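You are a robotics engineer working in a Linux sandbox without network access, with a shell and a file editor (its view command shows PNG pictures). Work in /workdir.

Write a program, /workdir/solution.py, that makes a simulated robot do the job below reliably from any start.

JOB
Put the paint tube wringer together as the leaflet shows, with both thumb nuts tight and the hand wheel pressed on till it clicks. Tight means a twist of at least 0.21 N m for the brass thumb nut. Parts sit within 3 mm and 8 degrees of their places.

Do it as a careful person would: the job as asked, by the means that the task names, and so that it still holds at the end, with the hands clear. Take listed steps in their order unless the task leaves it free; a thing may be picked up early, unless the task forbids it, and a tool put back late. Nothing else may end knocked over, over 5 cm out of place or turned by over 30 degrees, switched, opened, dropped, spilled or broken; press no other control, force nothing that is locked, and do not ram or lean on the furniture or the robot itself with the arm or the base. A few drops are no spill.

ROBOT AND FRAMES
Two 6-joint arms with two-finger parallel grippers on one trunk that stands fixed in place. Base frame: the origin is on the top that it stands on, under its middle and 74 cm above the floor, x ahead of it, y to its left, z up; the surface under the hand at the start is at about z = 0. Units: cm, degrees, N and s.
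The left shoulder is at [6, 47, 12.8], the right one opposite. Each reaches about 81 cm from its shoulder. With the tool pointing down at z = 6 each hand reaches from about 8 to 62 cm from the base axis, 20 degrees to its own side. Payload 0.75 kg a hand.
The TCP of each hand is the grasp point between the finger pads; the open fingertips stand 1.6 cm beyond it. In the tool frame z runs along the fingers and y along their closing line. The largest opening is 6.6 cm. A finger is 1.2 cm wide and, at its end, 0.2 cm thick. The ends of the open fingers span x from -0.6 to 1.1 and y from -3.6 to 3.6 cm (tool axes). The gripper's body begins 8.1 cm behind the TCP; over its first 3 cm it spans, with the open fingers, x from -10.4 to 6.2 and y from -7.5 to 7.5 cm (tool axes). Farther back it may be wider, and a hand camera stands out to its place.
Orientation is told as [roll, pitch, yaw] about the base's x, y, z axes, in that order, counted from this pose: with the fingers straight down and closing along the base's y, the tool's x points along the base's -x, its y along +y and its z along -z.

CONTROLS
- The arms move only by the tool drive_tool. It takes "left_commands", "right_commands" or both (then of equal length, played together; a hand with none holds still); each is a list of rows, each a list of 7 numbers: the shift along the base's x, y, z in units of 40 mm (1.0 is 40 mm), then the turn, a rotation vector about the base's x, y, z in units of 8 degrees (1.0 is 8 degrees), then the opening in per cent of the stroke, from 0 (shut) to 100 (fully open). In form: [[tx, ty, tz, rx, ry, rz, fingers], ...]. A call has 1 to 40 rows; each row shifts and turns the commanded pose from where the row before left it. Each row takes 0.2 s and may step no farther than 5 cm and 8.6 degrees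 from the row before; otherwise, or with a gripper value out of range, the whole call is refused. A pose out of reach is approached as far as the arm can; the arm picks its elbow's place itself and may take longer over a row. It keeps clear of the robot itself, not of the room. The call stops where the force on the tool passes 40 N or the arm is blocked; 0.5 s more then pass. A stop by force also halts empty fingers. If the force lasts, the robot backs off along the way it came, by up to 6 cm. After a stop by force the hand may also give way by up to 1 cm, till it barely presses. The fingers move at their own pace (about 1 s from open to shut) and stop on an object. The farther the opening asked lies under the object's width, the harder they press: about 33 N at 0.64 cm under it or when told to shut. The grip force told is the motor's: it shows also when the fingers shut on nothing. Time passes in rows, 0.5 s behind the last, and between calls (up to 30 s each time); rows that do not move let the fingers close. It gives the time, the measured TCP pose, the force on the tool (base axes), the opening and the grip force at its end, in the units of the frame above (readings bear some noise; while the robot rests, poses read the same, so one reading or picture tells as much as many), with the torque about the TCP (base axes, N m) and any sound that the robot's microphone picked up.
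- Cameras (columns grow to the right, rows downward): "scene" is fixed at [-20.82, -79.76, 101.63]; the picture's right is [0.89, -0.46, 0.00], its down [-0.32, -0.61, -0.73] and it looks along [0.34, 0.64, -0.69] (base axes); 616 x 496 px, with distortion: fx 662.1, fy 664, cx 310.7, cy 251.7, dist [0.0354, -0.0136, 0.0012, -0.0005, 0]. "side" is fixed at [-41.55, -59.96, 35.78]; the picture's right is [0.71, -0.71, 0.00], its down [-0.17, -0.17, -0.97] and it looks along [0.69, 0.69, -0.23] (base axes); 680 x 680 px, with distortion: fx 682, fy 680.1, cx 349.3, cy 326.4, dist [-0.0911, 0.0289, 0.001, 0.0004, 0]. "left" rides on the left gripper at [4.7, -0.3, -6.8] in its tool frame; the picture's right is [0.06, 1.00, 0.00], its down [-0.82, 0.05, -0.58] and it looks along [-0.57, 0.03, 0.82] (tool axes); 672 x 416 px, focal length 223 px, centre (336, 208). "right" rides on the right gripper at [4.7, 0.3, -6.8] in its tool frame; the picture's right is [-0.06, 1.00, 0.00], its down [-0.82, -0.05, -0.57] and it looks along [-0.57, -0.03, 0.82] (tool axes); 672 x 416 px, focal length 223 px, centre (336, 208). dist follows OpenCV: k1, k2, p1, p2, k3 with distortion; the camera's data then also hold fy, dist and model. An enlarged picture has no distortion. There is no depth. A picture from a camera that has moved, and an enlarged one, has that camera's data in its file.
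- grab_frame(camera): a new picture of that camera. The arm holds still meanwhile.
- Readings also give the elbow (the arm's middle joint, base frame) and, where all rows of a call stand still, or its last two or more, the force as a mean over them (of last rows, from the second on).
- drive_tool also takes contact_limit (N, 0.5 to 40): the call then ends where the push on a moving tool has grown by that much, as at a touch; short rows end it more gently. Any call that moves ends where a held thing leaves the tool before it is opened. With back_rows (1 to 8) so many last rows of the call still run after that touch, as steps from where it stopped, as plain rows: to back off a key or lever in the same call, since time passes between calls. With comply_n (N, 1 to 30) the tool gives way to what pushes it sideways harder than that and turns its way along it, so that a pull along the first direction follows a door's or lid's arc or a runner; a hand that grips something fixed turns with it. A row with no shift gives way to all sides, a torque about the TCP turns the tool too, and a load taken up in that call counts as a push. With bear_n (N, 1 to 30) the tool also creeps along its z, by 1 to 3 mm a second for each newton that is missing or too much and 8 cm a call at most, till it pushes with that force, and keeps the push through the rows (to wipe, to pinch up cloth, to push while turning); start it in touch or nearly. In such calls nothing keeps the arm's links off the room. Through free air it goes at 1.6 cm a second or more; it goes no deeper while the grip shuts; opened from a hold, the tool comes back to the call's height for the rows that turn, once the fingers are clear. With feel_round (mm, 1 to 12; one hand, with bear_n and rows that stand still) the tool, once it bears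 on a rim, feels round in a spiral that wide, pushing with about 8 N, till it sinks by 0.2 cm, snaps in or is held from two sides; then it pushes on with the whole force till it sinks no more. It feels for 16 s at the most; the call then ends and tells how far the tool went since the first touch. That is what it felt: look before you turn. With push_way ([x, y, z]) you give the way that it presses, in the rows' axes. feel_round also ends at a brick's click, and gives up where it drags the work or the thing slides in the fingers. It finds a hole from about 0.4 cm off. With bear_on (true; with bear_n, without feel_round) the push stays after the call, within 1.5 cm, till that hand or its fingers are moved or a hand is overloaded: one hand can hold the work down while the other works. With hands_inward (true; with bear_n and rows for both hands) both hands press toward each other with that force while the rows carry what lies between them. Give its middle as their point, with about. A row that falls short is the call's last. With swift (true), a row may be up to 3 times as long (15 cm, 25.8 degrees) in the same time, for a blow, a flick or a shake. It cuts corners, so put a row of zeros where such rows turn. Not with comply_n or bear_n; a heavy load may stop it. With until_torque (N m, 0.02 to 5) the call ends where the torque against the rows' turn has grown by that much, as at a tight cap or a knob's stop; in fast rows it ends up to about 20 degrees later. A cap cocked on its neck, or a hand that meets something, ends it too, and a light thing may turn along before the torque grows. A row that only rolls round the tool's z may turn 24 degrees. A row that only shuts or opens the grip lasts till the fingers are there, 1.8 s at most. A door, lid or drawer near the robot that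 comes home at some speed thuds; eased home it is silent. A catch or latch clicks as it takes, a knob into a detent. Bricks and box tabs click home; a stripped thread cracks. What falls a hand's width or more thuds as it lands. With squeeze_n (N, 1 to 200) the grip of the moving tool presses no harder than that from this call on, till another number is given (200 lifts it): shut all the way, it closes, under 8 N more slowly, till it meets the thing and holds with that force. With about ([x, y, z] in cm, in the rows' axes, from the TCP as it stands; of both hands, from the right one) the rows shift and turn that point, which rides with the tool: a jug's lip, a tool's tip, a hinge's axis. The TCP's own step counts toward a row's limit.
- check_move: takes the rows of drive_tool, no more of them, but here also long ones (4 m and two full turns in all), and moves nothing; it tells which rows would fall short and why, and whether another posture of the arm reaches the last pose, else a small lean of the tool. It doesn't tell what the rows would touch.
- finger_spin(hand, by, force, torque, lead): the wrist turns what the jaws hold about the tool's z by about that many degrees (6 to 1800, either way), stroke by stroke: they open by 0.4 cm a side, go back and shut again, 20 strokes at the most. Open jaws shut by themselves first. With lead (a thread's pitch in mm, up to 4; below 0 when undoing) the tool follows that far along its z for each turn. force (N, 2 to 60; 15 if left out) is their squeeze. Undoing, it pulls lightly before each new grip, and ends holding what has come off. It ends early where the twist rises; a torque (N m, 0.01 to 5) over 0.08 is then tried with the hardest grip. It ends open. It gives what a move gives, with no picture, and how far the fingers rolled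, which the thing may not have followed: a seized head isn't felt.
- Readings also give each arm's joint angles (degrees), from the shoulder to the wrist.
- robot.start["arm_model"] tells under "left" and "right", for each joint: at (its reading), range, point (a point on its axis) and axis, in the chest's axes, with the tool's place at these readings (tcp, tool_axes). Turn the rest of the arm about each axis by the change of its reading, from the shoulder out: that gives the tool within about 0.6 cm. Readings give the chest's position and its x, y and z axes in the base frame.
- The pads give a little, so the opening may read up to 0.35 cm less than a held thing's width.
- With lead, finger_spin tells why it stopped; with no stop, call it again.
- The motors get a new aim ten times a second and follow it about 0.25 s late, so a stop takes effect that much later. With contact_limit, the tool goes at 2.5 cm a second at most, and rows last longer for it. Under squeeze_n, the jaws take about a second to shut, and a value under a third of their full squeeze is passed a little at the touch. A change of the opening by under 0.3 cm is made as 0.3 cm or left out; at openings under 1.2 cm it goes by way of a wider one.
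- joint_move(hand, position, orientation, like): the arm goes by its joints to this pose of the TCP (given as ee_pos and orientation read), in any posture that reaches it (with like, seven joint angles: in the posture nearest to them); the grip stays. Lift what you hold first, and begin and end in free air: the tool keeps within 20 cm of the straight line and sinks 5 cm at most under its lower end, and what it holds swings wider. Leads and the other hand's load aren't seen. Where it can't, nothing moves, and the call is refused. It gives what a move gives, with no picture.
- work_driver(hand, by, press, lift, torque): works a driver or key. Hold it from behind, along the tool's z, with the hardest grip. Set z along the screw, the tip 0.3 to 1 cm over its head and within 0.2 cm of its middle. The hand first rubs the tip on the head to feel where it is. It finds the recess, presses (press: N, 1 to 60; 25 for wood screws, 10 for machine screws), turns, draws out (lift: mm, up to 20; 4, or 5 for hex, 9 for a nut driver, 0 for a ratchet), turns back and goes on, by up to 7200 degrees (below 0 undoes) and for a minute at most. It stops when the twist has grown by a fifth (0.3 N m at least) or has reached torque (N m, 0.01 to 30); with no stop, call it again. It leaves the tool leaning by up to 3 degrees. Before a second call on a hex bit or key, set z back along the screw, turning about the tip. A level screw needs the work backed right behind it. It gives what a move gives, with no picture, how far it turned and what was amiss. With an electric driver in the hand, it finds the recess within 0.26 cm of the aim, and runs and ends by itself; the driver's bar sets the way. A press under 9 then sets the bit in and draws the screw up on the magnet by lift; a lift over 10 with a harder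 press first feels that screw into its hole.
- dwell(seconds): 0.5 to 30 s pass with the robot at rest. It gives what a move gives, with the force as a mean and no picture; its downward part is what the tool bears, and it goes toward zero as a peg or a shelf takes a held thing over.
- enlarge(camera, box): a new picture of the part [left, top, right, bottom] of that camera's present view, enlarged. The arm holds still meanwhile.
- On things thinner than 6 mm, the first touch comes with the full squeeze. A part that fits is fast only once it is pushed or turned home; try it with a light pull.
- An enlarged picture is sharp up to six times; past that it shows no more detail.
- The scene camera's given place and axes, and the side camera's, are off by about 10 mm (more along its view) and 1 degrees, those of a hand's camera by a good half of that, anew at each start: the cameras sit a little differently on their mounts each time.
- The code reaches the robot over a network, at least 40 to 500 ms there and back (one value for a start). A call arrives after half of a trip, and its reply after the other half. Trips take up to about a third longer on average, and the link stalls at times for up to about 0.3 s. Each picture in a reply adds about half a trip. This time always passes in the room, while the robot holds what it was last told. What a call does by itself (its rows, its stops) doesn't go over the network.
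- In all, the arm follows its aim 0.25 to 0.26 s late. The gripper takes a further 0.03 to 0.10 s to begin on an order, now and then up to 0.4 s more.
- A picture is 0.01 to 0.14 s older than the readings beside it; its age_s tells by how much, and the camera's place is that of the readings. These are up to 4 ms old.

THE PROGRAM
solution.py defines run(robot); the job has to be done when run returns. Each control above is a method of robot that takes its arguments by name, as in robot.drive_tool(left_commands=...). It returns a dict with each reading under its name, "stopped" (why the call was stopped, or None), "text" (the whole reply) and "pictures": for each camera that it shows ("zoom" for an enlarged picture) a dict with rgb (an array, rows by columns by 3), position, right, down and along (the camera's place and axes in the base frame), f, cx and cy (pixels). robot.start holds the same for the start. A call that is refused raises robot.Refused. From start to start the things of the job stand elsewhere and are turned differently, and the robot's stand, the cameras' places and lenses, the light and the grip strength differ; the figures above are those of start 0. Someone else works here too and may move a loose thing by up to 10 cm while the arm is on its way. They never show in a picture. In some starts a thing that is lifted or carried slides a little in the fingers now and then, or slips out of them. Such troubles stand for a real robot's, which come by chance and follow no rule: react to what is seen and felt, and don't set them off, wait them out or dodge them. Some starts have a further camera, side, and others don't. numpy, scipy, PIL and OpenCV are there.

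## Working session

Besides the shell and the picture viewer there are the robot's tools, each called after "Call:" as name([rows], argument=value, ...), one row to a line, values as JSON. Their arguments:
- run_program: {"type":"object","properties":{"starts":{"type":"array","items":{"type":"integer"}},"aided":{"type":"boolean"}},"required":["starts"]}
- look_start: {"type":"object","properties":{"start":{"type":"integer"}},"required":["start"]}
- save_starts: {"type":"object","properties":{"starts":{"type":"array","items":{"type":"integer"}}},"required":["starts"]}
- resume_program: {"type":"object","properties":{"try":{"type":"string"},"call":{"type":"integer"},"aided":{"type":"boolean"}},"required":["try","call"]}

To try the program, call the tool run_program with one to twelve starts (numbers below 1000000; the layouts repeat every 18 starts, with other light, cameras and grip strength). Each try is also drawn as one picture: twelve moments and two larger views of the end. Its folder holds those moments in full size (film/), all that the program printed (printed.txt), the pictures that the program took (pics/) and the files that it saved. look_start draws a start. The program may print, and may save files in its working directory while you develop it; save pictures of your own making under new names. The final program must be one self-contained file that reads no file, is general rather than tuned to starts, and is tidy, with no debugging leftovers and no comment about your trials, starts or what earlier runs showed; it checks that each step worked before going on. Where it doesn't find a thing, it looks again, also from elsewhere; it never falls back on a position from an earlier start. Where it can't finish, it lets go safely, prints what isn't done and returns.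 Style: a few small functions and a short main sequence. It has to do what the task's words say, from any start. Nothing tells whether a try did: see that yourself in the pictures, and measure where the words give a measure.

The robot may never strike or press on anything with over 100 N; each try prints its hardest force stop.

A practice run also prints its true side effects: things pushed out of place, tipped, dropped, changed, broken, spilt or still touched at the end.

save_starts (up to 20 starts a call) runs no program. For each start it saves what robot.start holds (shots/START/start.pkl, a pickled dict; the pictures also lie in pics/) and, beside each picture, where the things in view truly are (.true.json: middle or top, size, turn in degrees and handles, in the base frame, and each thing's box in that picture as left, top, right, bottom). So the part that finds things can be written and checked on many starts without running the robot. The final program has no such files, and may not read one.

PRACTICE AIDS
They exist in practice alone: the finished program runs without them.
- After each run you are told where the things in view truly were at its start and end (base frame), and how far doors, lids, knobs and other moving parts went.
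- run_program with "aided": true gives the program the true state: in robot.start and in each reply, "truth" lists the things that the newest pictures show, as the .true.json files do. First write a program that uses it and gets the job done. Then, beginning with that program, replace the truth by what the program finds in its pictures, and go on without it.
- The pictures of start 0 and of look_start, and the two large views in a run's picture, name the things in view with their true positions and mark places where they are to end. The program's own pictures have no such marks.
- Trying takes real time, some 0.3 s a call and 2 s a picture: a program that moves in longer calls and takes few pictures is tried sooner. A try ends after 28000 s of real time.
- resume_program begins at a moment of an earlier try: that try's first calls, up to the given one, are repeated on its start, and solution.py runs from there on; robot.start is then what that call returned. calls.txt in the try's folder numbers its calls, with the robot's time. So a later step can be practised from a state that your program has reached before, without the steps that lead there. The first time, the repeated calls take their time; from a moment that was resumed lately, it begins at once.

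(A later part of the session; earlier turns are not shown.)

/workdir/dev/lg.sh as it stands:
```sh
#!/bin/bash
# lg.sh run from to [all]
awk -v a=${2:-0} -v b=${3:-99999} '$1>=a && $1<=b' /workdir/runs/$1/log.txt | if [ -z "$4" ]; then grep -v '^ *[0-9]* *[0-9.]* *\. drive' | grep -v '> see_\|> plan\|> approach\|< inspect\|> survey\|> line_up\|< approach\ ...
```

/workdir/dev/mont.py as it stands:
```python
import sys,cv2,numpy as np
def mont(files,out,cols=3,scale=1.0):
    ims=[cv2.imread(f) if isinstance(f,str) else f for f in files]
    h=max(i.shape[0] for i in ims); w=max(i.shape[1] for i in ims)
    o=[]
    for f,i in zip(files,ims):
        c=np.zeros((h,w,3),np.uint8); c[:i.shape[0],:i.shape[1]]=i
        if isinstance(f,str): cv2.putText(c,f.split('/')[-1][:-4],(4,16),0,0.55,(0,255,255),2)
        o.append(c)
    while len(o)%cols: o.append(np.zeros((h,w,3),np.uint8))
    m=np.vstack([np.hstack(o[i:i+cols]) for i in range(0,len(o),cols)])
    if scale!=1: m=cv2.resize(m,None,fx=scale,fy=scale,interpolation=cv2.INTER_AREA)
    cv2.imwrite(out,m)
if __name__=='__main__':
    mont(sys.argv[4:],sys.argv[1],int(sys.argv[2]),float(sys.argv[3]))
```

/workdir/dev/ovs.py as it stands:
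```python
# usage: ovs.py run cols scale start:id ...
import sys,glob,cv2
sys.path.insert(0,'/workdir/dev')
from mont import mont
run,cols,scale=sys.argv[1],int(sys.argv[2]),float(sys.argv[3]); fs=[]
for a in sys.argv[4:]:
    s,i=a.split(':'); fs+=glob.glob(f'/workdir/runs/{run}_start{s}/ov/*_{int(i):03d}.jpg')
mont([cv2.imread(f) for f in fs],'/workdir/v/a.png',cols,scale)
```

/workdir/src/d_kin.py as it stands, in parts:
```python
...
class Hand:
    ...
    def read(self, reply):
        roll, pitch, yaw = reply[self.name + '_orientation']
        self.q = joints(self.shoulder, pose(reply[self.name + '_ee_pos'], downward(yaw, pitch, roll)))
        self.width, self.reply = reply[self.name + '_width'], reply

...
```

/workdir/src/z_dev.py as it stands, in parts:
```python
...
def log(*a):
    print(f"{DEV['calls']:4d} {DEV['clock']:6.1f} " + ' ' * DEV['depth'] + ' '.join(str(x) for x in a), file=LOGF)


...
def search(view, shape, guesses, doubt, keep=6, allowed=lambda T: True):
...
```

```bash
cd /workdir && dev/lg.sh 040_start39 411 492 | cut -c1-210; grep 'left the tool' runs/040_start39/log.txt | cut -c1-400
```

```text
 411 938.5 < tighten None cpu 4.7
 411 938.5 CHECKPOINT before thumb nut
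 411 938.5 > fetch thumb nut
 411 938.5 < plan (right,grip(w2.77 z[ 0. 0. -1.] p[0. 0. 1.25] True),[ 1.62 -18.59 0.72],[12. -6. 0.7]) cpu 2.9
 413 953.8 > inspect right thumb nut [ 1.62 -18.59 0.72]
 414 953.8 see NUT 0.70 [ 1.58 -18.4 0.86] rot [-0.4 0. 0.1] true [1.8, -18.4, 0.7] yaw -30.0 tilt 0 #232
 414 953.8 see NUT 0.70 [ 1.58 -18.4 0.86] rot [-0.5 -0.2 1.9] true [1.8, -18.4, 0.7] yaw -30.0 tilt 0 #233
 414 953.8 > grasp right thumb nut grip(w2.77 z[ 0. 0. -1.] p[0. 0. 1.25] True) [ 1.58 -18.4 0.86]
 416 957.1 see NUT 0.74 [ 1.55 -18.41 0.81] rot [ -0. -0.4 -179.1] true [1.8, -18.4, 0.7] yaw -30.0 tilt 0 #234
 417 958.8 nudge [-0.27 0.04 -0. ] -> [-0.09 0. 0. ] 1 calls
 421 962.6 see NUT 0.66 [ 1.51 -18.13 5.06] rot [ -0.6 0. -179.1] true [1.8, -18.1, 4.9] yaw -31.0 tilt 0 #235
 421 962.6 < see_held 0.02 cpu 0.3
 421 962.6 > set_down right [12. -6. 0.7]
 423 969.2 see NUT 0.73 [12.12 -6.11 2.86] rot [ -1.4 0.2 120.2] true [12.4, -6.1, 2.7] yaw -100.0 tilt 1 #236
 423 969.2 < see_held 0.06 cpu 0.3
 426 974.8 > inspect right thumb nut [12.02 -6.09 0.79]
 427 974.8 see NUT 0.77 [12.11 -6.11 0.77] rot [-0.2 0.1 0.3] true [12.3, -6.1, 0.7] yaw -99.0 tilt 0 #237
 427 974.8 see NUT 0.78 [12.1 -6.11 0.79] rot [ -0.4 -0.6 -148.4] true [12.3, -6.1, 0.7] yaw -99.0 tilt 0 #238
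 427 974.8 < set_down None cpu 3.2
 427 974.8 < plan (left,grip(w2.77 z[ 0. 0. -1.] p[0. 0. 1.25] True),[12.11 -6.11 0.77],None) cpu 2.0
 429 991.1 > inspect left thumb nut [12.11 -6.11 0.77]
 430 991.1 see NUT 0.64 [12.18 -6.34 0.75] rot [ 0.4 0.7 -2.7] true [12.3, -6.1, 0.7] yaw -99.0 tilt 0 #239
 430 991.1 see NUT 0.64 [12.18 -6.34 0.75] rot [ -0.8 0.7 -166. ] true [12.3, -6.1, 0.7] yaw -99.0 tilt 0 #240
 430 991.1 > grasp left thumb nut grip(w2.77 z[ 0. 0. -1.] p[0. 0. 1.25] True) [12.18 -6.34 0.75]
 432 994.9 see NUT 0.66 [12.19 -6.33 0.72] rot [ 0.5 0.5 15.3] true [12.3, -6.1, 0.7] yaw -99.0 tilt 0 #241
 434 997.8 nudge [-0.23 -0.14 0. ] -> [ 0.09 0.06 -0. ] 2 calls
 438 1001.8 see NUT 0.57 [12.22 -6.58 4.66] rot [ 0.6 0.8 13.7] true [12.3, -6.3, 4.6] yaw -99.0 tilt 0 #242
 438 1001.8 see NUT 0.57 [12.22 -6.58 4.66] rot [ 0.5 0.9 13.6] true [12.3, -6.3, 4.6] yaw -99.0 tilt 0 #243
 438 1001.8 see NUT 0.57 [12.22 -6.58 4.66] rot [ 0.5 0.9 13.5] true [12.3, -6.3, 4.6] yaw -99.0 tilt 0 #244
 438 1001.8 < see_held 0.02 cpu 2.0
 439 1006.2 CHECKPOINT mishap thumb nut
 439 1006.2 > recover thumb nut
 444 1014.9 > check left thumb nut grip(w2.77 z[ 0. 0. -1.] p[0. 0. 1.25] True)
 445 1014.9 see FRAME 0.46 [24. 4.48 -0.05] rot [-0.3 0.5 3.4] true [24.2, 4.6, 6.5] yaw -87.0 tilt 0 #245
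 445 1014.9 see BRIDGED 0.69 [24.02 4.5 -0.01] rot [0.4 0.3 3.3] #246
 446 1014.9 see NUT 0.13 [24.16 9.14 12.11] rot [-0.3 -0.4 3. ] true [28.0, 0.3, 12.0] yaw 63.0 tilt 0 #247
 446 1014.9 < check False cpu 2.1
 447 1024.9 > check left thumb nut grip(w2.77 z[ 0. 0. -1.] p[0. 0. 1.25] True)
 448 1024.9 see FRAME 0.44 [24.44 4.47 0.36] rot [ 0.5 -1.1 3.1] true [24.2, 4.6, 6.5] yaw -87.0 tilt 0 #248
 448 1024.9 see BRIDGED 0.73 [24.31 4.55 -0.07] rot [ 0.7 -0.6 3.1] #249
 449 1024.9 see NUT 0.11 [24.4 8.84 11.77] rot [ 2.2 -0.8 3.3] true [28.0, 0.3, 12.0] yaw 63.0 tilt 0 #250
 449 1024.9 < check False cpu 1.6
 449 1024.9 < recover None cpu 3.8
 449 1024.9 CHECKPOINT before thumb nut
 449 1024.9 > fetch thumb nut
 451 1035.2 > inspect left thumb nut [53.5 15.39 1.17]
 452 1035.2 see NUT 0.45 [52.84 15.03 1.31] rot [87.5 16.6 16.8] true [28.0, 0.3, 12.0] yaw 63.0 tilt 0 #251
 452 1035.2 see NUT 0.38 [52.56 15.73 1.22] rot [ 64. -10.8 -12. ] true [28.0, 0.3, 12.0] yaw 63.0 tilt 0 #252
 452 1035.2 > inspect left thumb nut [45.34 18.88 1.17]
 453 1035.2 see NUT 0.28 [46.99 18.35 1.5 ] rot [ 87.8 -19.8 -20. ] true [28.0, 0.3, 12.0] yaw 63.0 tilt 0 #253
 453 1035.2 see NUT 0.40 [43.72 19.92 1.39] rot [51.6 49.5 79.2] true [28.0, 0.3, 12.0] yaw 63.0 tilt 0 #254
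 453 1035.2 > inspect left thumb nut [19.4 18.55 0.71]
 454 1035.2 see NUT 0.21 [19.61 19.6 1.66] rot [89.5 0.4 0.2] true [28.0, 0.3, 12.0] yaw 63.0 tilt 0 #255
 454 1035.2 see NUT 0.24 [19.74 20.13 1.81] rot [62.7 -2.2 0.6] true [28.0, 0.3, 12.0] yaw 63.0 tilt 0 #256
 456 1052.3 > inspect right thumb nut [10.39 -8.77 0.28]
 457 1052.3 see NUT 0.63 [10.38 -8.85 0.63] rot [-179.3 0.7 2.1] true [10.5, -8.5, 0.7] yaw -4.0 tilt 180 #257
 457 1052.3 see NUT 0.59 [10.44 -8.89 0.38] rot [-3.8 -3.7 -2.2] true [10.5, -8.5, 0.7] yaw -4.0 tilt 180 #258
 457 1052.3 < survey None cpu 20.1
 457 1052.3 < plan (left,grip(w2.77 z[0. 0. 1.] p[ 0. -0. -1.1] False),[10.38 -8.85 0.63],[12. -6. 0.7]) cpu 3.7
 459 1073.3 > inspect left thumb nut [10.38 -8.85 0.63]
 460 1073.3 see NUT 0.58 [10.38 -8.81 0.41] rot [-0.5 1. 0.1] true [10.5, -8.5, 0.7] yaw -4.0 tilt 180 #259
 460 1073.3 see NUT 0.59 [10.38 -8.81 0.42] rot [-0.8 1.2 -2.8] true [10.5, -8.5, 0.7] yaw -4.0 tilt 180 #260
 460 1073.3 < plan (left,grip(w2.77 z[ 0. 0. -1.] p[0. 0. 1.5] True),[10.38 -8.81 0.41],None) cpu 1.6
 461 1083.4 > inspect left thumb nut [10.38 -8.81 0.41]
 462 1083.4 see NUT 0.56 [10.37 -8.79 0.37] rot [ 0.7 0.6 -2.6] true [10.5, -8.5, 0.7] yaw -4.0 tilt 180 #261
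 462 1083.4 see NUT 0.56 [10.38 -8.78 0.38] rot [0.9 0.4 1. ] true [10.5, -8.5, 0.7] yaw -4.0 tilt 180 #262
 462 1083.4 > grasp left thumb nut grip(w2.77 z[ 0. 0. -1.] p[0. 0. 1.5] True) [10.37 -8.79 0.37]
 464 1087.0 see NUT 0.53 [10.38 -8.8 0.39] rot [ 0.8 0.7 -0.2] true [10.5, -8.5, 0.7] yaw -4.0 tilt 180 #263
 468 1091.5 see NUT 0.54 [10.31 -9.13 4.19] rot [ 0. 0.4 -1.7] true [10.4, -8.8, 4.6] yaw -5.0 tilt 180 #264
 468 1091.5 see NUT 0.54 [10.31 -9.13 4.19] rot [ 0.1 0.4 -2.3] true [10.4, -8.8, 4.6] yaw -5.0 tilt 180 #265
 468 1091.5 see NUT 0.54 [10.31 -9.13 4.19] rot [ 0.1 0.4 -2.5] true [10.4, -8.8, 4.6] yaw -5.0 tilt 180 #266
 468 1091.5 < see_held 0.07 cpu 2.4
 469 1098.0 CHECKPOINT holding thumb nut
 469 1098.0 > slide_in left
 471 1099.6 see NUT 0.51 [24.27 8.96 15.57] rot [ 0.6 -0.3 0. ] true [24.4, 9.1, 16.0] yaw -2.0 tilt 179 #267
 471 1099.6 see NUT 0.51 [24.27 8.96 15.57] rot [ 0.6 -0.3 0. ] true [24.4, 9.1, 16.0] yaw -2.0 tilt 179 #268
 471 1099.6 see NUT 0.51 [24.27 8.96 15.58] rot [ 0.7 -0.3 -0.2] true [24.4, 9.1, 16.0] yaw -2.0 tilt 179 #269
 471 1099.6 < see_held 0.02 cpu 2.0
 472 1099.6 see FRAME 0.44 [24.04 4.42 0.06] rot [0.5 0.4 3.4] true [24.2, 4.6, 6.5] yaw -87.0 tilt 0 #270
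 472 1099.6 see BRIDGED 0.72 [24.03 4.41 0.06] rot [0.3 0.3 3.3] #271
 474 1104.6 see NUT 0.55 [24.28 8.93 13.75] rot [ 1.1 0.2 -0.5] true [24.5, 9.0, 14.2] yaw -2.0 tilt 180 #272
 474 1104.6 see NUT 0.55 [24.28 8.93 13.75] rot [ 1. 0.2 -0.2] true [24.5, 9.0, 14.2] yaw -2.0 tilt 180 #273
 474 1104.6 see NUT 0.55 [24.29 8.93 13.75] rot [ 1.1 0.2 -1.2] true [24.5, 9.0, 14.2] yaw -2.0 tilt 180 #274
 474 1104.6 < see_held 0.03 cpu 2.4
 475 1104.6 see FRAME 0.40 [24.01 4.44 0.14] rot [-0. -0.1 2.8] true [24.2, 4.6, 6.5] yaw -87.0 tilt 0 #275
 475 1104.6 see BRIDGED 0.73 [24.02 4.42 0.08] rot [0.3 0.3 3.3] #276
 478 1112.4 nudge [ 0.01 -0.07 -0. ] -> [-0.01 0.01 0. ] 3 calls
 478 1112.4 > creep_in left
 479 1116.2 bear 5 [ 0.01 -0.03 1.63] [ 0.6 -0.2 -0. ] -> [ 0.01 0.02 -0.5 ] [-0.2 -0.6 -0. ] F [0.76, -2.04, 6.81] 
 480 1116.2 see NUT 0.51 [24.29 8.91 11.6 ] rot [0.6 0.1 0.2] true [24.4, 9.0, 12.0] yaw -2.0 tilt 180 #277
 480 1116.2 see NUT 0.51 [24.29 8.91 11.61] rot [ 0.7 0.2 -1.9] true [24.4, 9.0, 12.0] yaw -2.0 tilt 180 #278
 480 1116.2 see NUT 0.51 [24.29 8.91 11.6 ] rot [0.6 0.2 0.6] true [24.4, 9.0, 12.0] yaw -2.0 tilt 180 #279
 480 1116.2 < see_held 0.01 cpu 1.9
 481 1116.2 see FRAME 0.44 [24.1 4.43 0.05] rot [0.1 0.6 4.1] true [24.2, 4.6, 6.5] yaw -87.0 tilt 0 #280
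 481 1116.2 see BRIDGED 0.72 [24.05 4.45 0.03] rot [0.3 0.3 3.2] #281
 481 1116.2 < creep_in True cpu 3.3
 481 1116.2 < slide_in None cpu 10.5
 483 1123.0 > check left thumb nut grip(w2.77 z[ 0. 0. -1.] p[0. 0. 1.5] True)
 484 1123.0 see FRAME 0.38 [24.05 4.5 0.09] rot [0.1 0. 3.2] true [24.2, 4.6, 6.5] yaw -87.0 tilt 0 #282
 484 1123.0 see BRIDGED 0.69 [24.03 4.49 0. ] rot [0.3 0.3 3.3] #283
 485 1123.0 see NUT 0.66 [24.24 9.03 11.52] rot [1.2 0.9 3.5] true [24.4, 9.0, 12.0] yaw -2.0 tilt 180 #284
 485 1123.0 < check True cpu 2.3
 485 1123.0 CHECKPOINT on stud thumb nut
 485 1123.0 > tighten thumb nut
 485 1123.0 > reach_nut left thumb nut
 486 1126.4 . joint_ l 0 {'hand': 'left', 'position': [24.53, 7.66, 20.46], 'orientation': [3.9, -2.5, -89.5]} [24.51 7.69 20.42] w 4.28 F [ 0.4 -2.1 4.2] tq [0.26, 0.13, 0.01] 
 487 1128.7 roll -160 -> -159 tq -0.00 w 4.28 [([28.0, 0.3, 12.0], 63.0), ([24.4, 9.0, 12.0], -2.0), ([24.2, 4.6, 6.5], -87.0)]
 488 1128.7 see NUT 0.62 [24.37 8.9 11.64] rot [-0.2 -0.4 3. ] true [24.4, 9.0, 12.0] yaw -2.0 tilt 180 #285
 489 1131.5 < reach_nut -0.38 cpu 0.5
 491 1137.0 roll 160 -> 159 tq 0.05 w 2.65 [([28.0, 0.3, 12.0], 63.0), ([24.5, 9.2, 12.0], 33.0), ([24.2, 4.6, 6.5], -87.0)]
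 439 1006.2 . drive_ l 17  [12.02 -6.71 19.44] w 0.0 F [-1.9 18.1 -7.9] tq [-0.25, -0.11, 0.01] stopped in row 7 (left hand): the held thing left the tool; the commanded pose is now the measured one heard: thud | stopped in row 7 (left hand): the held thing left the tool; the commanded pose is now the measured one
1014 1789.2  . drive_ l 14 {'until_torque': 0.12} [24.41  9.05 14.06] w 1.77 F [-2.6  3.6 -0.4] tq [-0.28, -0.1, 0.0] stopped in row 6 (left hand): the held thing left the tool; the commanded pose is now the measured one stopped in row 6 (left hand): the held thing left the tool; the commanded pose is now the measured one
```

```bash
cd /workdir && python3 - <<'EOF'
import re,glob
for f in sorted(glob.glob('/workdir/runs/037_*/log.txt')+glob.glob('/workdir/runs/040_*/log.txt')):
    L=open(f).read().split('\n'); out=[]
    for i,l in enumerate(L):
        r=re.search(r'^\s*(\d+).*< see_held ([\d.]+)',l)
        if r and float(r[2])>0.2:
            out.append(f"{r[1]}:{L[i-1].split()[3]}:{r[2]}")
        if 'left the tool' in l and 'until' not in l: out.append(l.split()[0]+':LOST')
    print(f.split('/')[3],*out)
EOF
python3 dev/ovs.py 040 4 0.55 39:257 39:258 39:259 39:261 39:263 39:264 39:267 39:284; grep 'see PLATE' runs/040_start36/log.txt | awk '$5>0.55' | cut -c1-150 | sed -n 8,14p
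```

```text
037_start18 134:STEEL:0.31 137:STEEL:0.31 234:PLATE:0.56 239:PLATE:0.59
037_start19
037_start21 120:BRASS:0.39 289:PLATE:0.50 294:PLATE:0.49
037_start22
037_start24 153:STEEL:0.21 252:PLATE:0.36 257:PLATE:0.51
037_start27
037_start28
037_start32 100:BLOCK:0.28 130:BLOCK:0.64 237:PLATE:0.77
040_start36 203:BLOCK:0.40 239:PLATE:0.69 241:LOST
040_start37 476:BED:0.46 479:BED:0.44
040_start39 439:LOST
040_start40 63:BRASS:0.36 477:BED:0.44 480:BED:0.42
040_start42
040_start43
040_start44 59:BRASS:0.34 62:BRASS:0.37 74:BRASS:1.83 156:STEEL:0.34 159:STEEL:0.34 258:PLATE:0.55 263:PLATE:0.61 413:NUT:0.24
040_start45 499:BED:0.47 502:BED:0.46
040_start46
040_start53
 271  761.8     see PLATE 0.67 [ 38.91 -21.98   2.38] rot [-65.7  65.2  71.9] true [20.9, 8.8, 1.5] yaw -90.0 tilt 31 #177
 285  809.8     see PLATE 0.66 [21.29  8.89  1.68] rot [-46.1  -0.7 173.8] true [20.9, 8.8, 1.5] yaw -90.0 tilt 31 #186
 296  854.1     see PLATE 0.59 [21.12  9.    1.31] rot [ -0.4 -19.9   0.8] true [20.9, 8.8, 1.5] yaw -90.0 tilt 31 #196
 302  874.9     see PLATE 0.67 [ 38.8  -22.     2.37] rot [-65.4  65.3  72.3] true [20.9, 8.8, 1.5] yaw -90.0 tilt 31 #201
 328  972.1     see PLATE 0.57 [21.12  9.04  1.35] rot [ -0.4 -20.2   0.8] true [20.9, 8.8, 1.5] yaw -90.0 tilt 31 #222
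 334  994.7     see PLATE 0.67 [ 38.61 -21.88   2.01] rot [-65.7  65.4  72.2] true [20.9, 8.8, 1.5] yaw -90.0 tilt 31 #227
 360 1092.8     see PLATE 0.81 [20.98  9.04  1.35] rot [ -0.2 -30.2   0.6] true [20.9, 8.8, 1.5] yaw -90.0 tilt 31 #248
```

View /workdir/v/a.png

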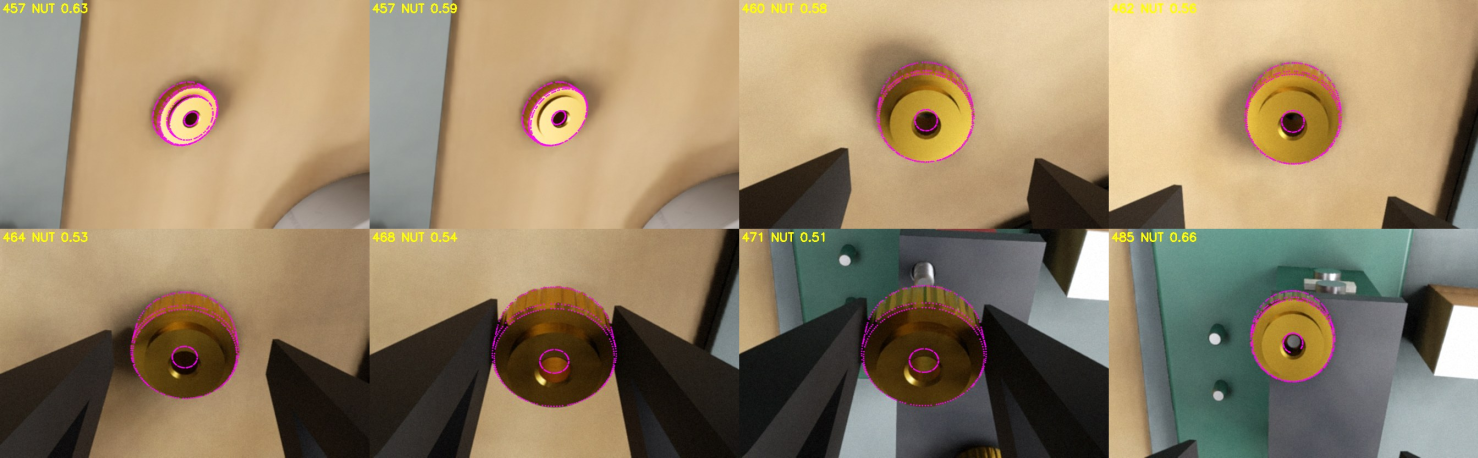

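```bash
cd /workdir && ls && wc -l src/*.py && cat src/a_geo.py src/b_pic.py
```

```text
dev
pics
runs
shots
solution.py
src
src_037
start0
v
  140 src/a_geo.py
  154 src/b_pic.py
  195 src/c_shapes.py
  207 src/d_kin.py
  153 src/e_cal.py
   92 src/f_see.py
  157 src/g_pick.py
  190 src/h_fit.py
   52 src/m_main.py
  238 src/z_dev.py
 1578 total
import collections
import copy
import dataclasses
import functools
import itertools

import cv2
import numpy as np
from scipy.optimize import least_squares
from scipy.spatial import ConvexHull
from scipy.spatial.transform import Rotation

X, Y, Z = np.eye(3)


# ---------------------------------------------------------------- poses

def unit(v):
    return v / np.linalg.norm(v, axis=-1, keepdims=True)


def turn(axis, degrees):
    return Rotation.from_rotvec(np.radians(degrees) * np.asarray(axis, float)).as_matrix()


def rotvec(R):
    return Rotation.from_matrix(R).as_rotvec()


def pose(p=(0, 0, 0), R=np.eye(3)):
    T = np.eye(4)
    T[:3, :3], T[:3, 3] = R, p
    return T


def inv(T):
    return pose(-T[:3, :3].T @ T[:3, 3], T[:3, :3].T)


def apply(T, points):
    return np.asarray(points, float) @ T[:3, :3].T + T[:3, 3]


def twist(T):
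    """A pose as six numbers: shift and rotation vector."""
    return np.r_[T[:3, 3], rotvec(T[:3, :3])]


def untwist(v):
    return pose(v[:3], Rotation.from_rotvec(v[3:]).as_matrix())


def between(a, b):
    """The angle between two directions, in degrees."""
    return np.degrees(np.arctan2(np.linalg.norm(np.cross(a, b)), a @ b))


def onto(a, b):
    """The least turn that takes direction a to direction b."""
    return turn(unit(np.cross(a, b) + 1e-12), between(a, b))


# ---------------------------------------------------------------- shapes

def box(x, y, z):
    return np.array([(a, b, c) for a in x for b in y for c in z], float)


def lathe(rings, at=(0, 0), sides=40):
    """Corners of a convex round body about z, from (height, radius) pairs."""
    a = np.arange(sides) * 2 * np.pi / sides
    return np.vstack([np.c_[at[0] + r * np.cos(a), at[1] + r * np.sin(a), np.full(sides, z)] for z, r in rings])


class Shape:
    """A union of convex bodies, with points along its edges to compare with pictures."""

    def __init__(self, bodies, spacing, holes=(), plain=()):
        hulls = [ConvexHull(b) for b in [*bodies, *plain]]
        self.corners = np.vstack([h.points[h.vertices] for h in hulls])
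        self.radius = np.linalg.norm(np.ptp(self.corners, axis=0)) / 2
        self.planes = [np.unique(h.equations.round(6), axis=0) for h in hulls]
        rows = [self.edge_points(h, spacing) for h in hulls[:len(bodies)]]
        rows = np.vstack(rows) if rows else np.zeros((0, 12))
        rows = rows[self.stands_out(rows)]
        for centre, radius, up in holes:
            a = np.linspace(0, 2 * np.pi, int(12 * radius / spacing) + 8, endpoint=False)
            out = np.c_[np.cos(a), np.sin(a), 0 * a]
            rows = np.vstack([rows, np.c_[centre + radius * out, np.cross(Z, out), np.tile(np.r_[0, 0, up, 0, 0, up], (len(a), 1))]])
        self.rows = rows
        self.keep(slice(None))

    def keep(self, which):
        self.points, self.along, self.n1, self.n2 = np.split(self.rows[which], 4, axis=1)
        bend = (self.n1 * self.n2).sum(1)
        self.sharp = (bend < 0.915) | (bend > 0.999999)

    @staticmethod
    def edge_points(hull, spacing):
        rows, normals = [], hull.equations[:, :3]
        for i, (corners, beside) in enumerate(zip(hull.simplices, hull.neighbors)):
            for k, j in enumerate(beside):
                if j > i and normals[i] @ normals[j] < 0.9999:
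                    a, b = hull.points[np.delete(corners, k)]
                    n = int(np.linalg.norm(b - a) / spacing + (0.618 * len(rows)) % 1) or int(len(rows) % 2 == 0)
                    t = (np.arange(n)[:, None] + 0.5) / max(n, 1)
                    rows.append(np.c_[a + t * (b - a), np.tile(np.r_[unit(b - a), normals[i], normals[j]], (n, 1))])
        return np.vstack(rows)

    def stands_out(self, rows):
        """Tells the edges of the union from those that are buried or lie flush with another body."""
        p, along, n1, n2 = np.split(rows, 4, axis=1)
        filled = 0
        for a in (np.arange(16) + 0.5) * np.pi / 8:
            filled = filled + self.inside(p + 0.01 * (np.cos(a) * n1 + np.sin(a) * np.cross(along, n1)))
        covered = self.inside(p + 0.01 * unit(n1 + n2))
        return (filled < 16) & ((filled < 8) | (filled > 9) | (~covered & ((n1 * n2).sum(1) > 0.9)))

    def inside(self, points, margin=0.0):
        hit = np.zeros(len(points), bool)
        for planes in self.planes:
            hit |= (points @ planes[:, :3].T + planes[:, 3]).max(1) < margin
        return hit

    def hides(self, eye, points, margin=-0.015):
        """Which of the points this shape hides from the eye (all in its own axes)."""
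        hidden = np.zeros(len(points), bool)
        for planes in self.planes:
            start = planes[:, :3] @ eye + planes[:, 3] - margin
            rate = (points - eye) @ planes[:, :3].T
            t = -start / np.where(abs(rate) < 1e-9, 1e-9, rate)
            hidden |= np.where(rate < 0, t, 0).max(1) < np.where(rate >= 0, t, 1).min(1).clip(max=1)
        return hidden

    def facing(self, eye):
        """Edge points that show from the eye if nothing is in the way, and which of them are outline."""
        a, b = ((eye - self.points) * self.n1).sum(1) > 0, ((eye - self.points) * self.n2).sum(1) > 0
        return (a != b) | (a & b & self.sharp), a != b


# ---------------------------------------------------------------- pictures

class View:
    """One picture, the pose of its camera, and the (shape, pose) of things that may be in the way."""

    def __init__(self, picture, camera, cover=()):
        self.rgb, self.camera, self.eye, self.cover = np.ascontiguousarray(picture['rgb']), camera, camera[:3, 3], list(cover)
        self.f, self.centre = picture['f'], np.array([picture['cx'], picture['cy']]) - 0.5
        self.size = np.array(self.rgb.shape[1::-1])
        self.tone = np.sqrt(self.rgb.astype(np.float32) / np.float32(max(np.percentile(self.rgb[::4, ::4], 90), 60)) + 0.01)
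        self.blurred = {}

    def smooth(self, sigma):
        if sigma not in self.blurred:
            self.blurred[sigma] = cv2.GaussianBlur(self.tone, (0, 0), sigma)
        return self.blurred[sigma]

    def project(self, points):
        c = (points - self.eye) @ self.camera[:3, :3]
        return self.centre + self.f * c[..., :2] / np.maximum(c[..., 2:], 0.3)

    def ray(self, pixel):
        d = (np.asarray(pixel, float) - self.centre) / self.f
        return unit(np.concatenate([d, np.ones_like(d[..., :1])], -1)) @ self.camera[:3, :3].T

    def shows(self, points):
        pixels = self.project(points)
        seen = ((pixels > 3) & (pixels < self.size - 4)).all(-1)
        for shape, T in self.cover:
            seen[seen] = ~shape.hides(apply(inv(T), self.eye), apply(inv(T), points[seen]))
        return seen


def sample(image, pixels):
    return cv2.remap(image, pixels.astype(np.float32), None, cv2.INTER_LINEAR, borderMode=cv2.BORDER_REPLICATE)


def shown(view, shape, T, most=1400):
    """Indices of the shape's edge points that the view would show at pose T."""
    eye = apply(inv(T), view.eye)
    index = np.flatnonzero(shape.facing(eye)[0])
    if len(index) > most:
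        index = index[np.linspace(0, len(index) - 1, most).astype(int)]
    index = index[view.shows(apply(T, shape.points[index]))]
    return index[~shape.hides(eye, shape.points[index])]


def trace(view, shape, T, index):
    """Pixels of edge points, the directions across the edges, and how far each moves across per twist of the shape."""
    p, C = shape.points[index], inv(view.camera) @ T
    c, uv = apply(C, p), view.project(apply(T, p))
    across = unit(view.project(apply(T, p + 0.01 * shape.along[index])) - uv + 1e-12)[:, ::-1] * [-1, 1]
    g = view.f / c[:, 2:] * np.c_[across, -(across * c[:, :2]).sum(1) / c[:, 2]] @ C[:3, :3]
    return uv, across, np.c_[g, np.cross(p, g)]


def steps_across(view, uv, across, reach):
    """Offsets along each point's cross line, and the strength of the colour step there (zero off the peaks)."""
    stride = max(1.0, reach / 12)
    s = np.arange(-int(reach / stride) - 2, int(reach / stride) + 3) * stride
    image, along = view.smooth(round(0.7 * stride, 1)), across[:, ::-1] * [-1, 1]
    profile = sum(sample(image, (uv + side * stride * along)[:, None] + s[:, None] * across[:, None]) for side in (-2, 0, 2))
    g = np.linalg.norm(profile[:, 2:] - profile[:, :-2], axis=2) / 3
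    a, b, c = g[:, :-2], g[:, 1:-1], g[:, 2:]
    peak = (b > a) & (b >= c)
    offset = s[2:-2] + stride * 0.5 * (a - c) / np.minimum(a - 2 * b + c, -1e-9) * peak
    return offset, peak * b ** 2 / (b ** 2 + 0.05 ** 2)


def agreement(view, shape, T):
    """The share of the shape's edges that the picture bears out at pose T: in all, and in the direction where it is least."""
    index = shown(view, shape, T)
    if len(index) < 12:
        return 0.0
    uv, across, _ = trace(view, shape, T, index)
    offset, strength = steps_across(view, uv, across, 3)
    met = (strength * np.exp(-0.5 * (offset / 1.2) ** 2)).max(1)
    least = np.linalg.eigvals(np.linalg.solve(across.T @ across + np.eye(2), (across.T * met) @ across)).real.min()
    return float(met.mean() + least) / 2


def leeway(shift, degrees, axes=np.eye(3)):
    """How far a pose may be off along and about the given axes, as a covariance in the base frame."""
    both = np.kron(np.eye(2), axes)
    return both @ np.diag(np.r_[np.ones(3) * shift, np.ones(3) * np.radians(degrees)] ** 2) @ both.T


def fit(view, shape, T, doubt, reaches=(16, 8, 4, 2.5), base=None):
    """Moves pose T till the shape's edges lie on the picture's, and gives the agreement and the pose.
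    What the picture leaves open stays near base, within the doubt."""
    base = T if base is None else base
    both = np.kron(np.eye(2), base[:3, :3])
    hold = both.T @ np.linalg.inv(doubt) @ both
    for reach in reaches:
        index = shown(view, shape, T)
        if len(index) < 12:
            return 0.0, T
        uv, across, _ = trace(view, shape, T, index)
        offset, strength = steps_across(view, uv, across, reach)
        for sigma in reach * np.array([0.6, 0.5, 0.4, 0.3, 0.3]):
            now, _, J = trace(view, shape, T, index)
            miss = offset - ((now - uv) * across).sum(1)[:, None]
            like = strength * np.exp(-0.5 * (miss / sigma) ** 2)
            share = 60 / len(index) / sigma ** 2 * like / (like.sum(1, keepdims=True) + 0.15)
            T = T @ untwist(np.linalg.solve((J.T * share.sum(1)) @ J + hold, J.T @ (share * miss).sum(1) - hold @ twist(inv(base) @ T)))
    return agreement(view, shape, T), T


def edge_maps(view, scale):
    """For eight directions, how strong an edge lies near each pixel of the picture shrunk by scale."""
    image = cv2.GaussianBlur(cv2.resize(view.tone, None, fx=1 / scale, fy=1 / scale, interpolation=cv2.INTER_AREA), (0, 0), 0.6)
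    gx, gy = cv2.Sobel(image, -1, 1, 0) / 4, cv2.Sobel(image, -1, 0, 1) / 4
    xx, yy, xy = (gx * gx).sum(2), (gy * gy).sum(2), (gx * gy).sum(2)
    power, maps = xx + yy + 1e-9, []
    for a in np.arange(8) * np.pi / 8:
        aligned = (xx * np.cos(a) ** 2 + yy * np.sin(a) ** 2 + xy * np.sin(2 * a)) / power
        strength = (power / (power + 0.1 ** 2) * aligned ** 4).astype(np.float32)
        maps.append(cv2.GaussianBlur(cv2.dilate(strength, np.ones((2, 2))), (0, 0), 0.9))
    return np.array(maps)


def rank(view, shape, guesses, doubt):
    """Slides each guessed pose over the picture as far as the doubt allows. Gives (score, pose), best first, and the grain in pixels."""
    per_cm = view.f / np.mean([np.linalg.norm(T[:3, 3] - view.eye) for T in guesses])
    scale = max(1.0, per_cm * (2 * shape.radius) ** 0.7 / 36)
    n = int(np.linalg.eigvalsh(doubt[:3, :3])[-1] ** 0.5 * per_cm / scale / 1.5) + 1
    shifts, pad = (np.mgrid[-n:n + 1, -n:n + 1].reshape(2, -1).T * 1.5).round().astype(int), 2 * n + 2
    maps, ranked = np.pad(edge_maps(view, scale), ((0, 0), (pad, pad), (pad, pad))), []
    for T in guesses:
        index = shown(view, shape, T, most=140)
        if len(index) >= 14:
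            uv, across, _ = trace(view, shape, T, index)
            u, v = ((uv + 0.5) / scale + 0.5).astype(int).T + pad
            k = (np.arctan2(across[:, 1], across[:, 0]) * 8 / np.pi).round().astype(int) % 8
            score = maps.take(np.ravel_multi_index((k, v, u), maps.shape) + (shifts @ [1, maps.shape[2]])[:, None]).sum(1) / (len(index) + 10)
            middle = apply(T, shape.points[index].mean(0))
            J = (view.project(middle + 0.01 * np.eye(3)) - view.project(middle)).T / 0.01
            slide = doubt[:3, :3] @ J.T @ np.linalg.solve(J @ doubt[:3, :3] @ J.T, scale * shifts[score.argmax()])
            ranked.append((score.max(), pose(slide) @ T))
    return sorted(ranked, key=lambda r: -r[0]), scale


def best(fits):
    return max(fits, key=lambda r: r[0])


def search(view, shape, guesses, doubt, keep=6, allowed=lambda T: True):
    """The agreement and the pose of the best fit that the guesses lead to. The first guess is also tried as it stands."""
    ranked, scale = rank(view, shape, guesses, doubt)
    starts = [guesses[0], *itertools.islice((T for _, T in ranked[:60] if allowed(T)), keep)]
    fits = [fit(view, shape, T, doubt, np.maximum(scale * np.array([4, 2.5, 1.5, 1, 0]), 2.5)) for T in starts]
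    return best((agrees * allowed(T), T) for agrees, T in fits)
```

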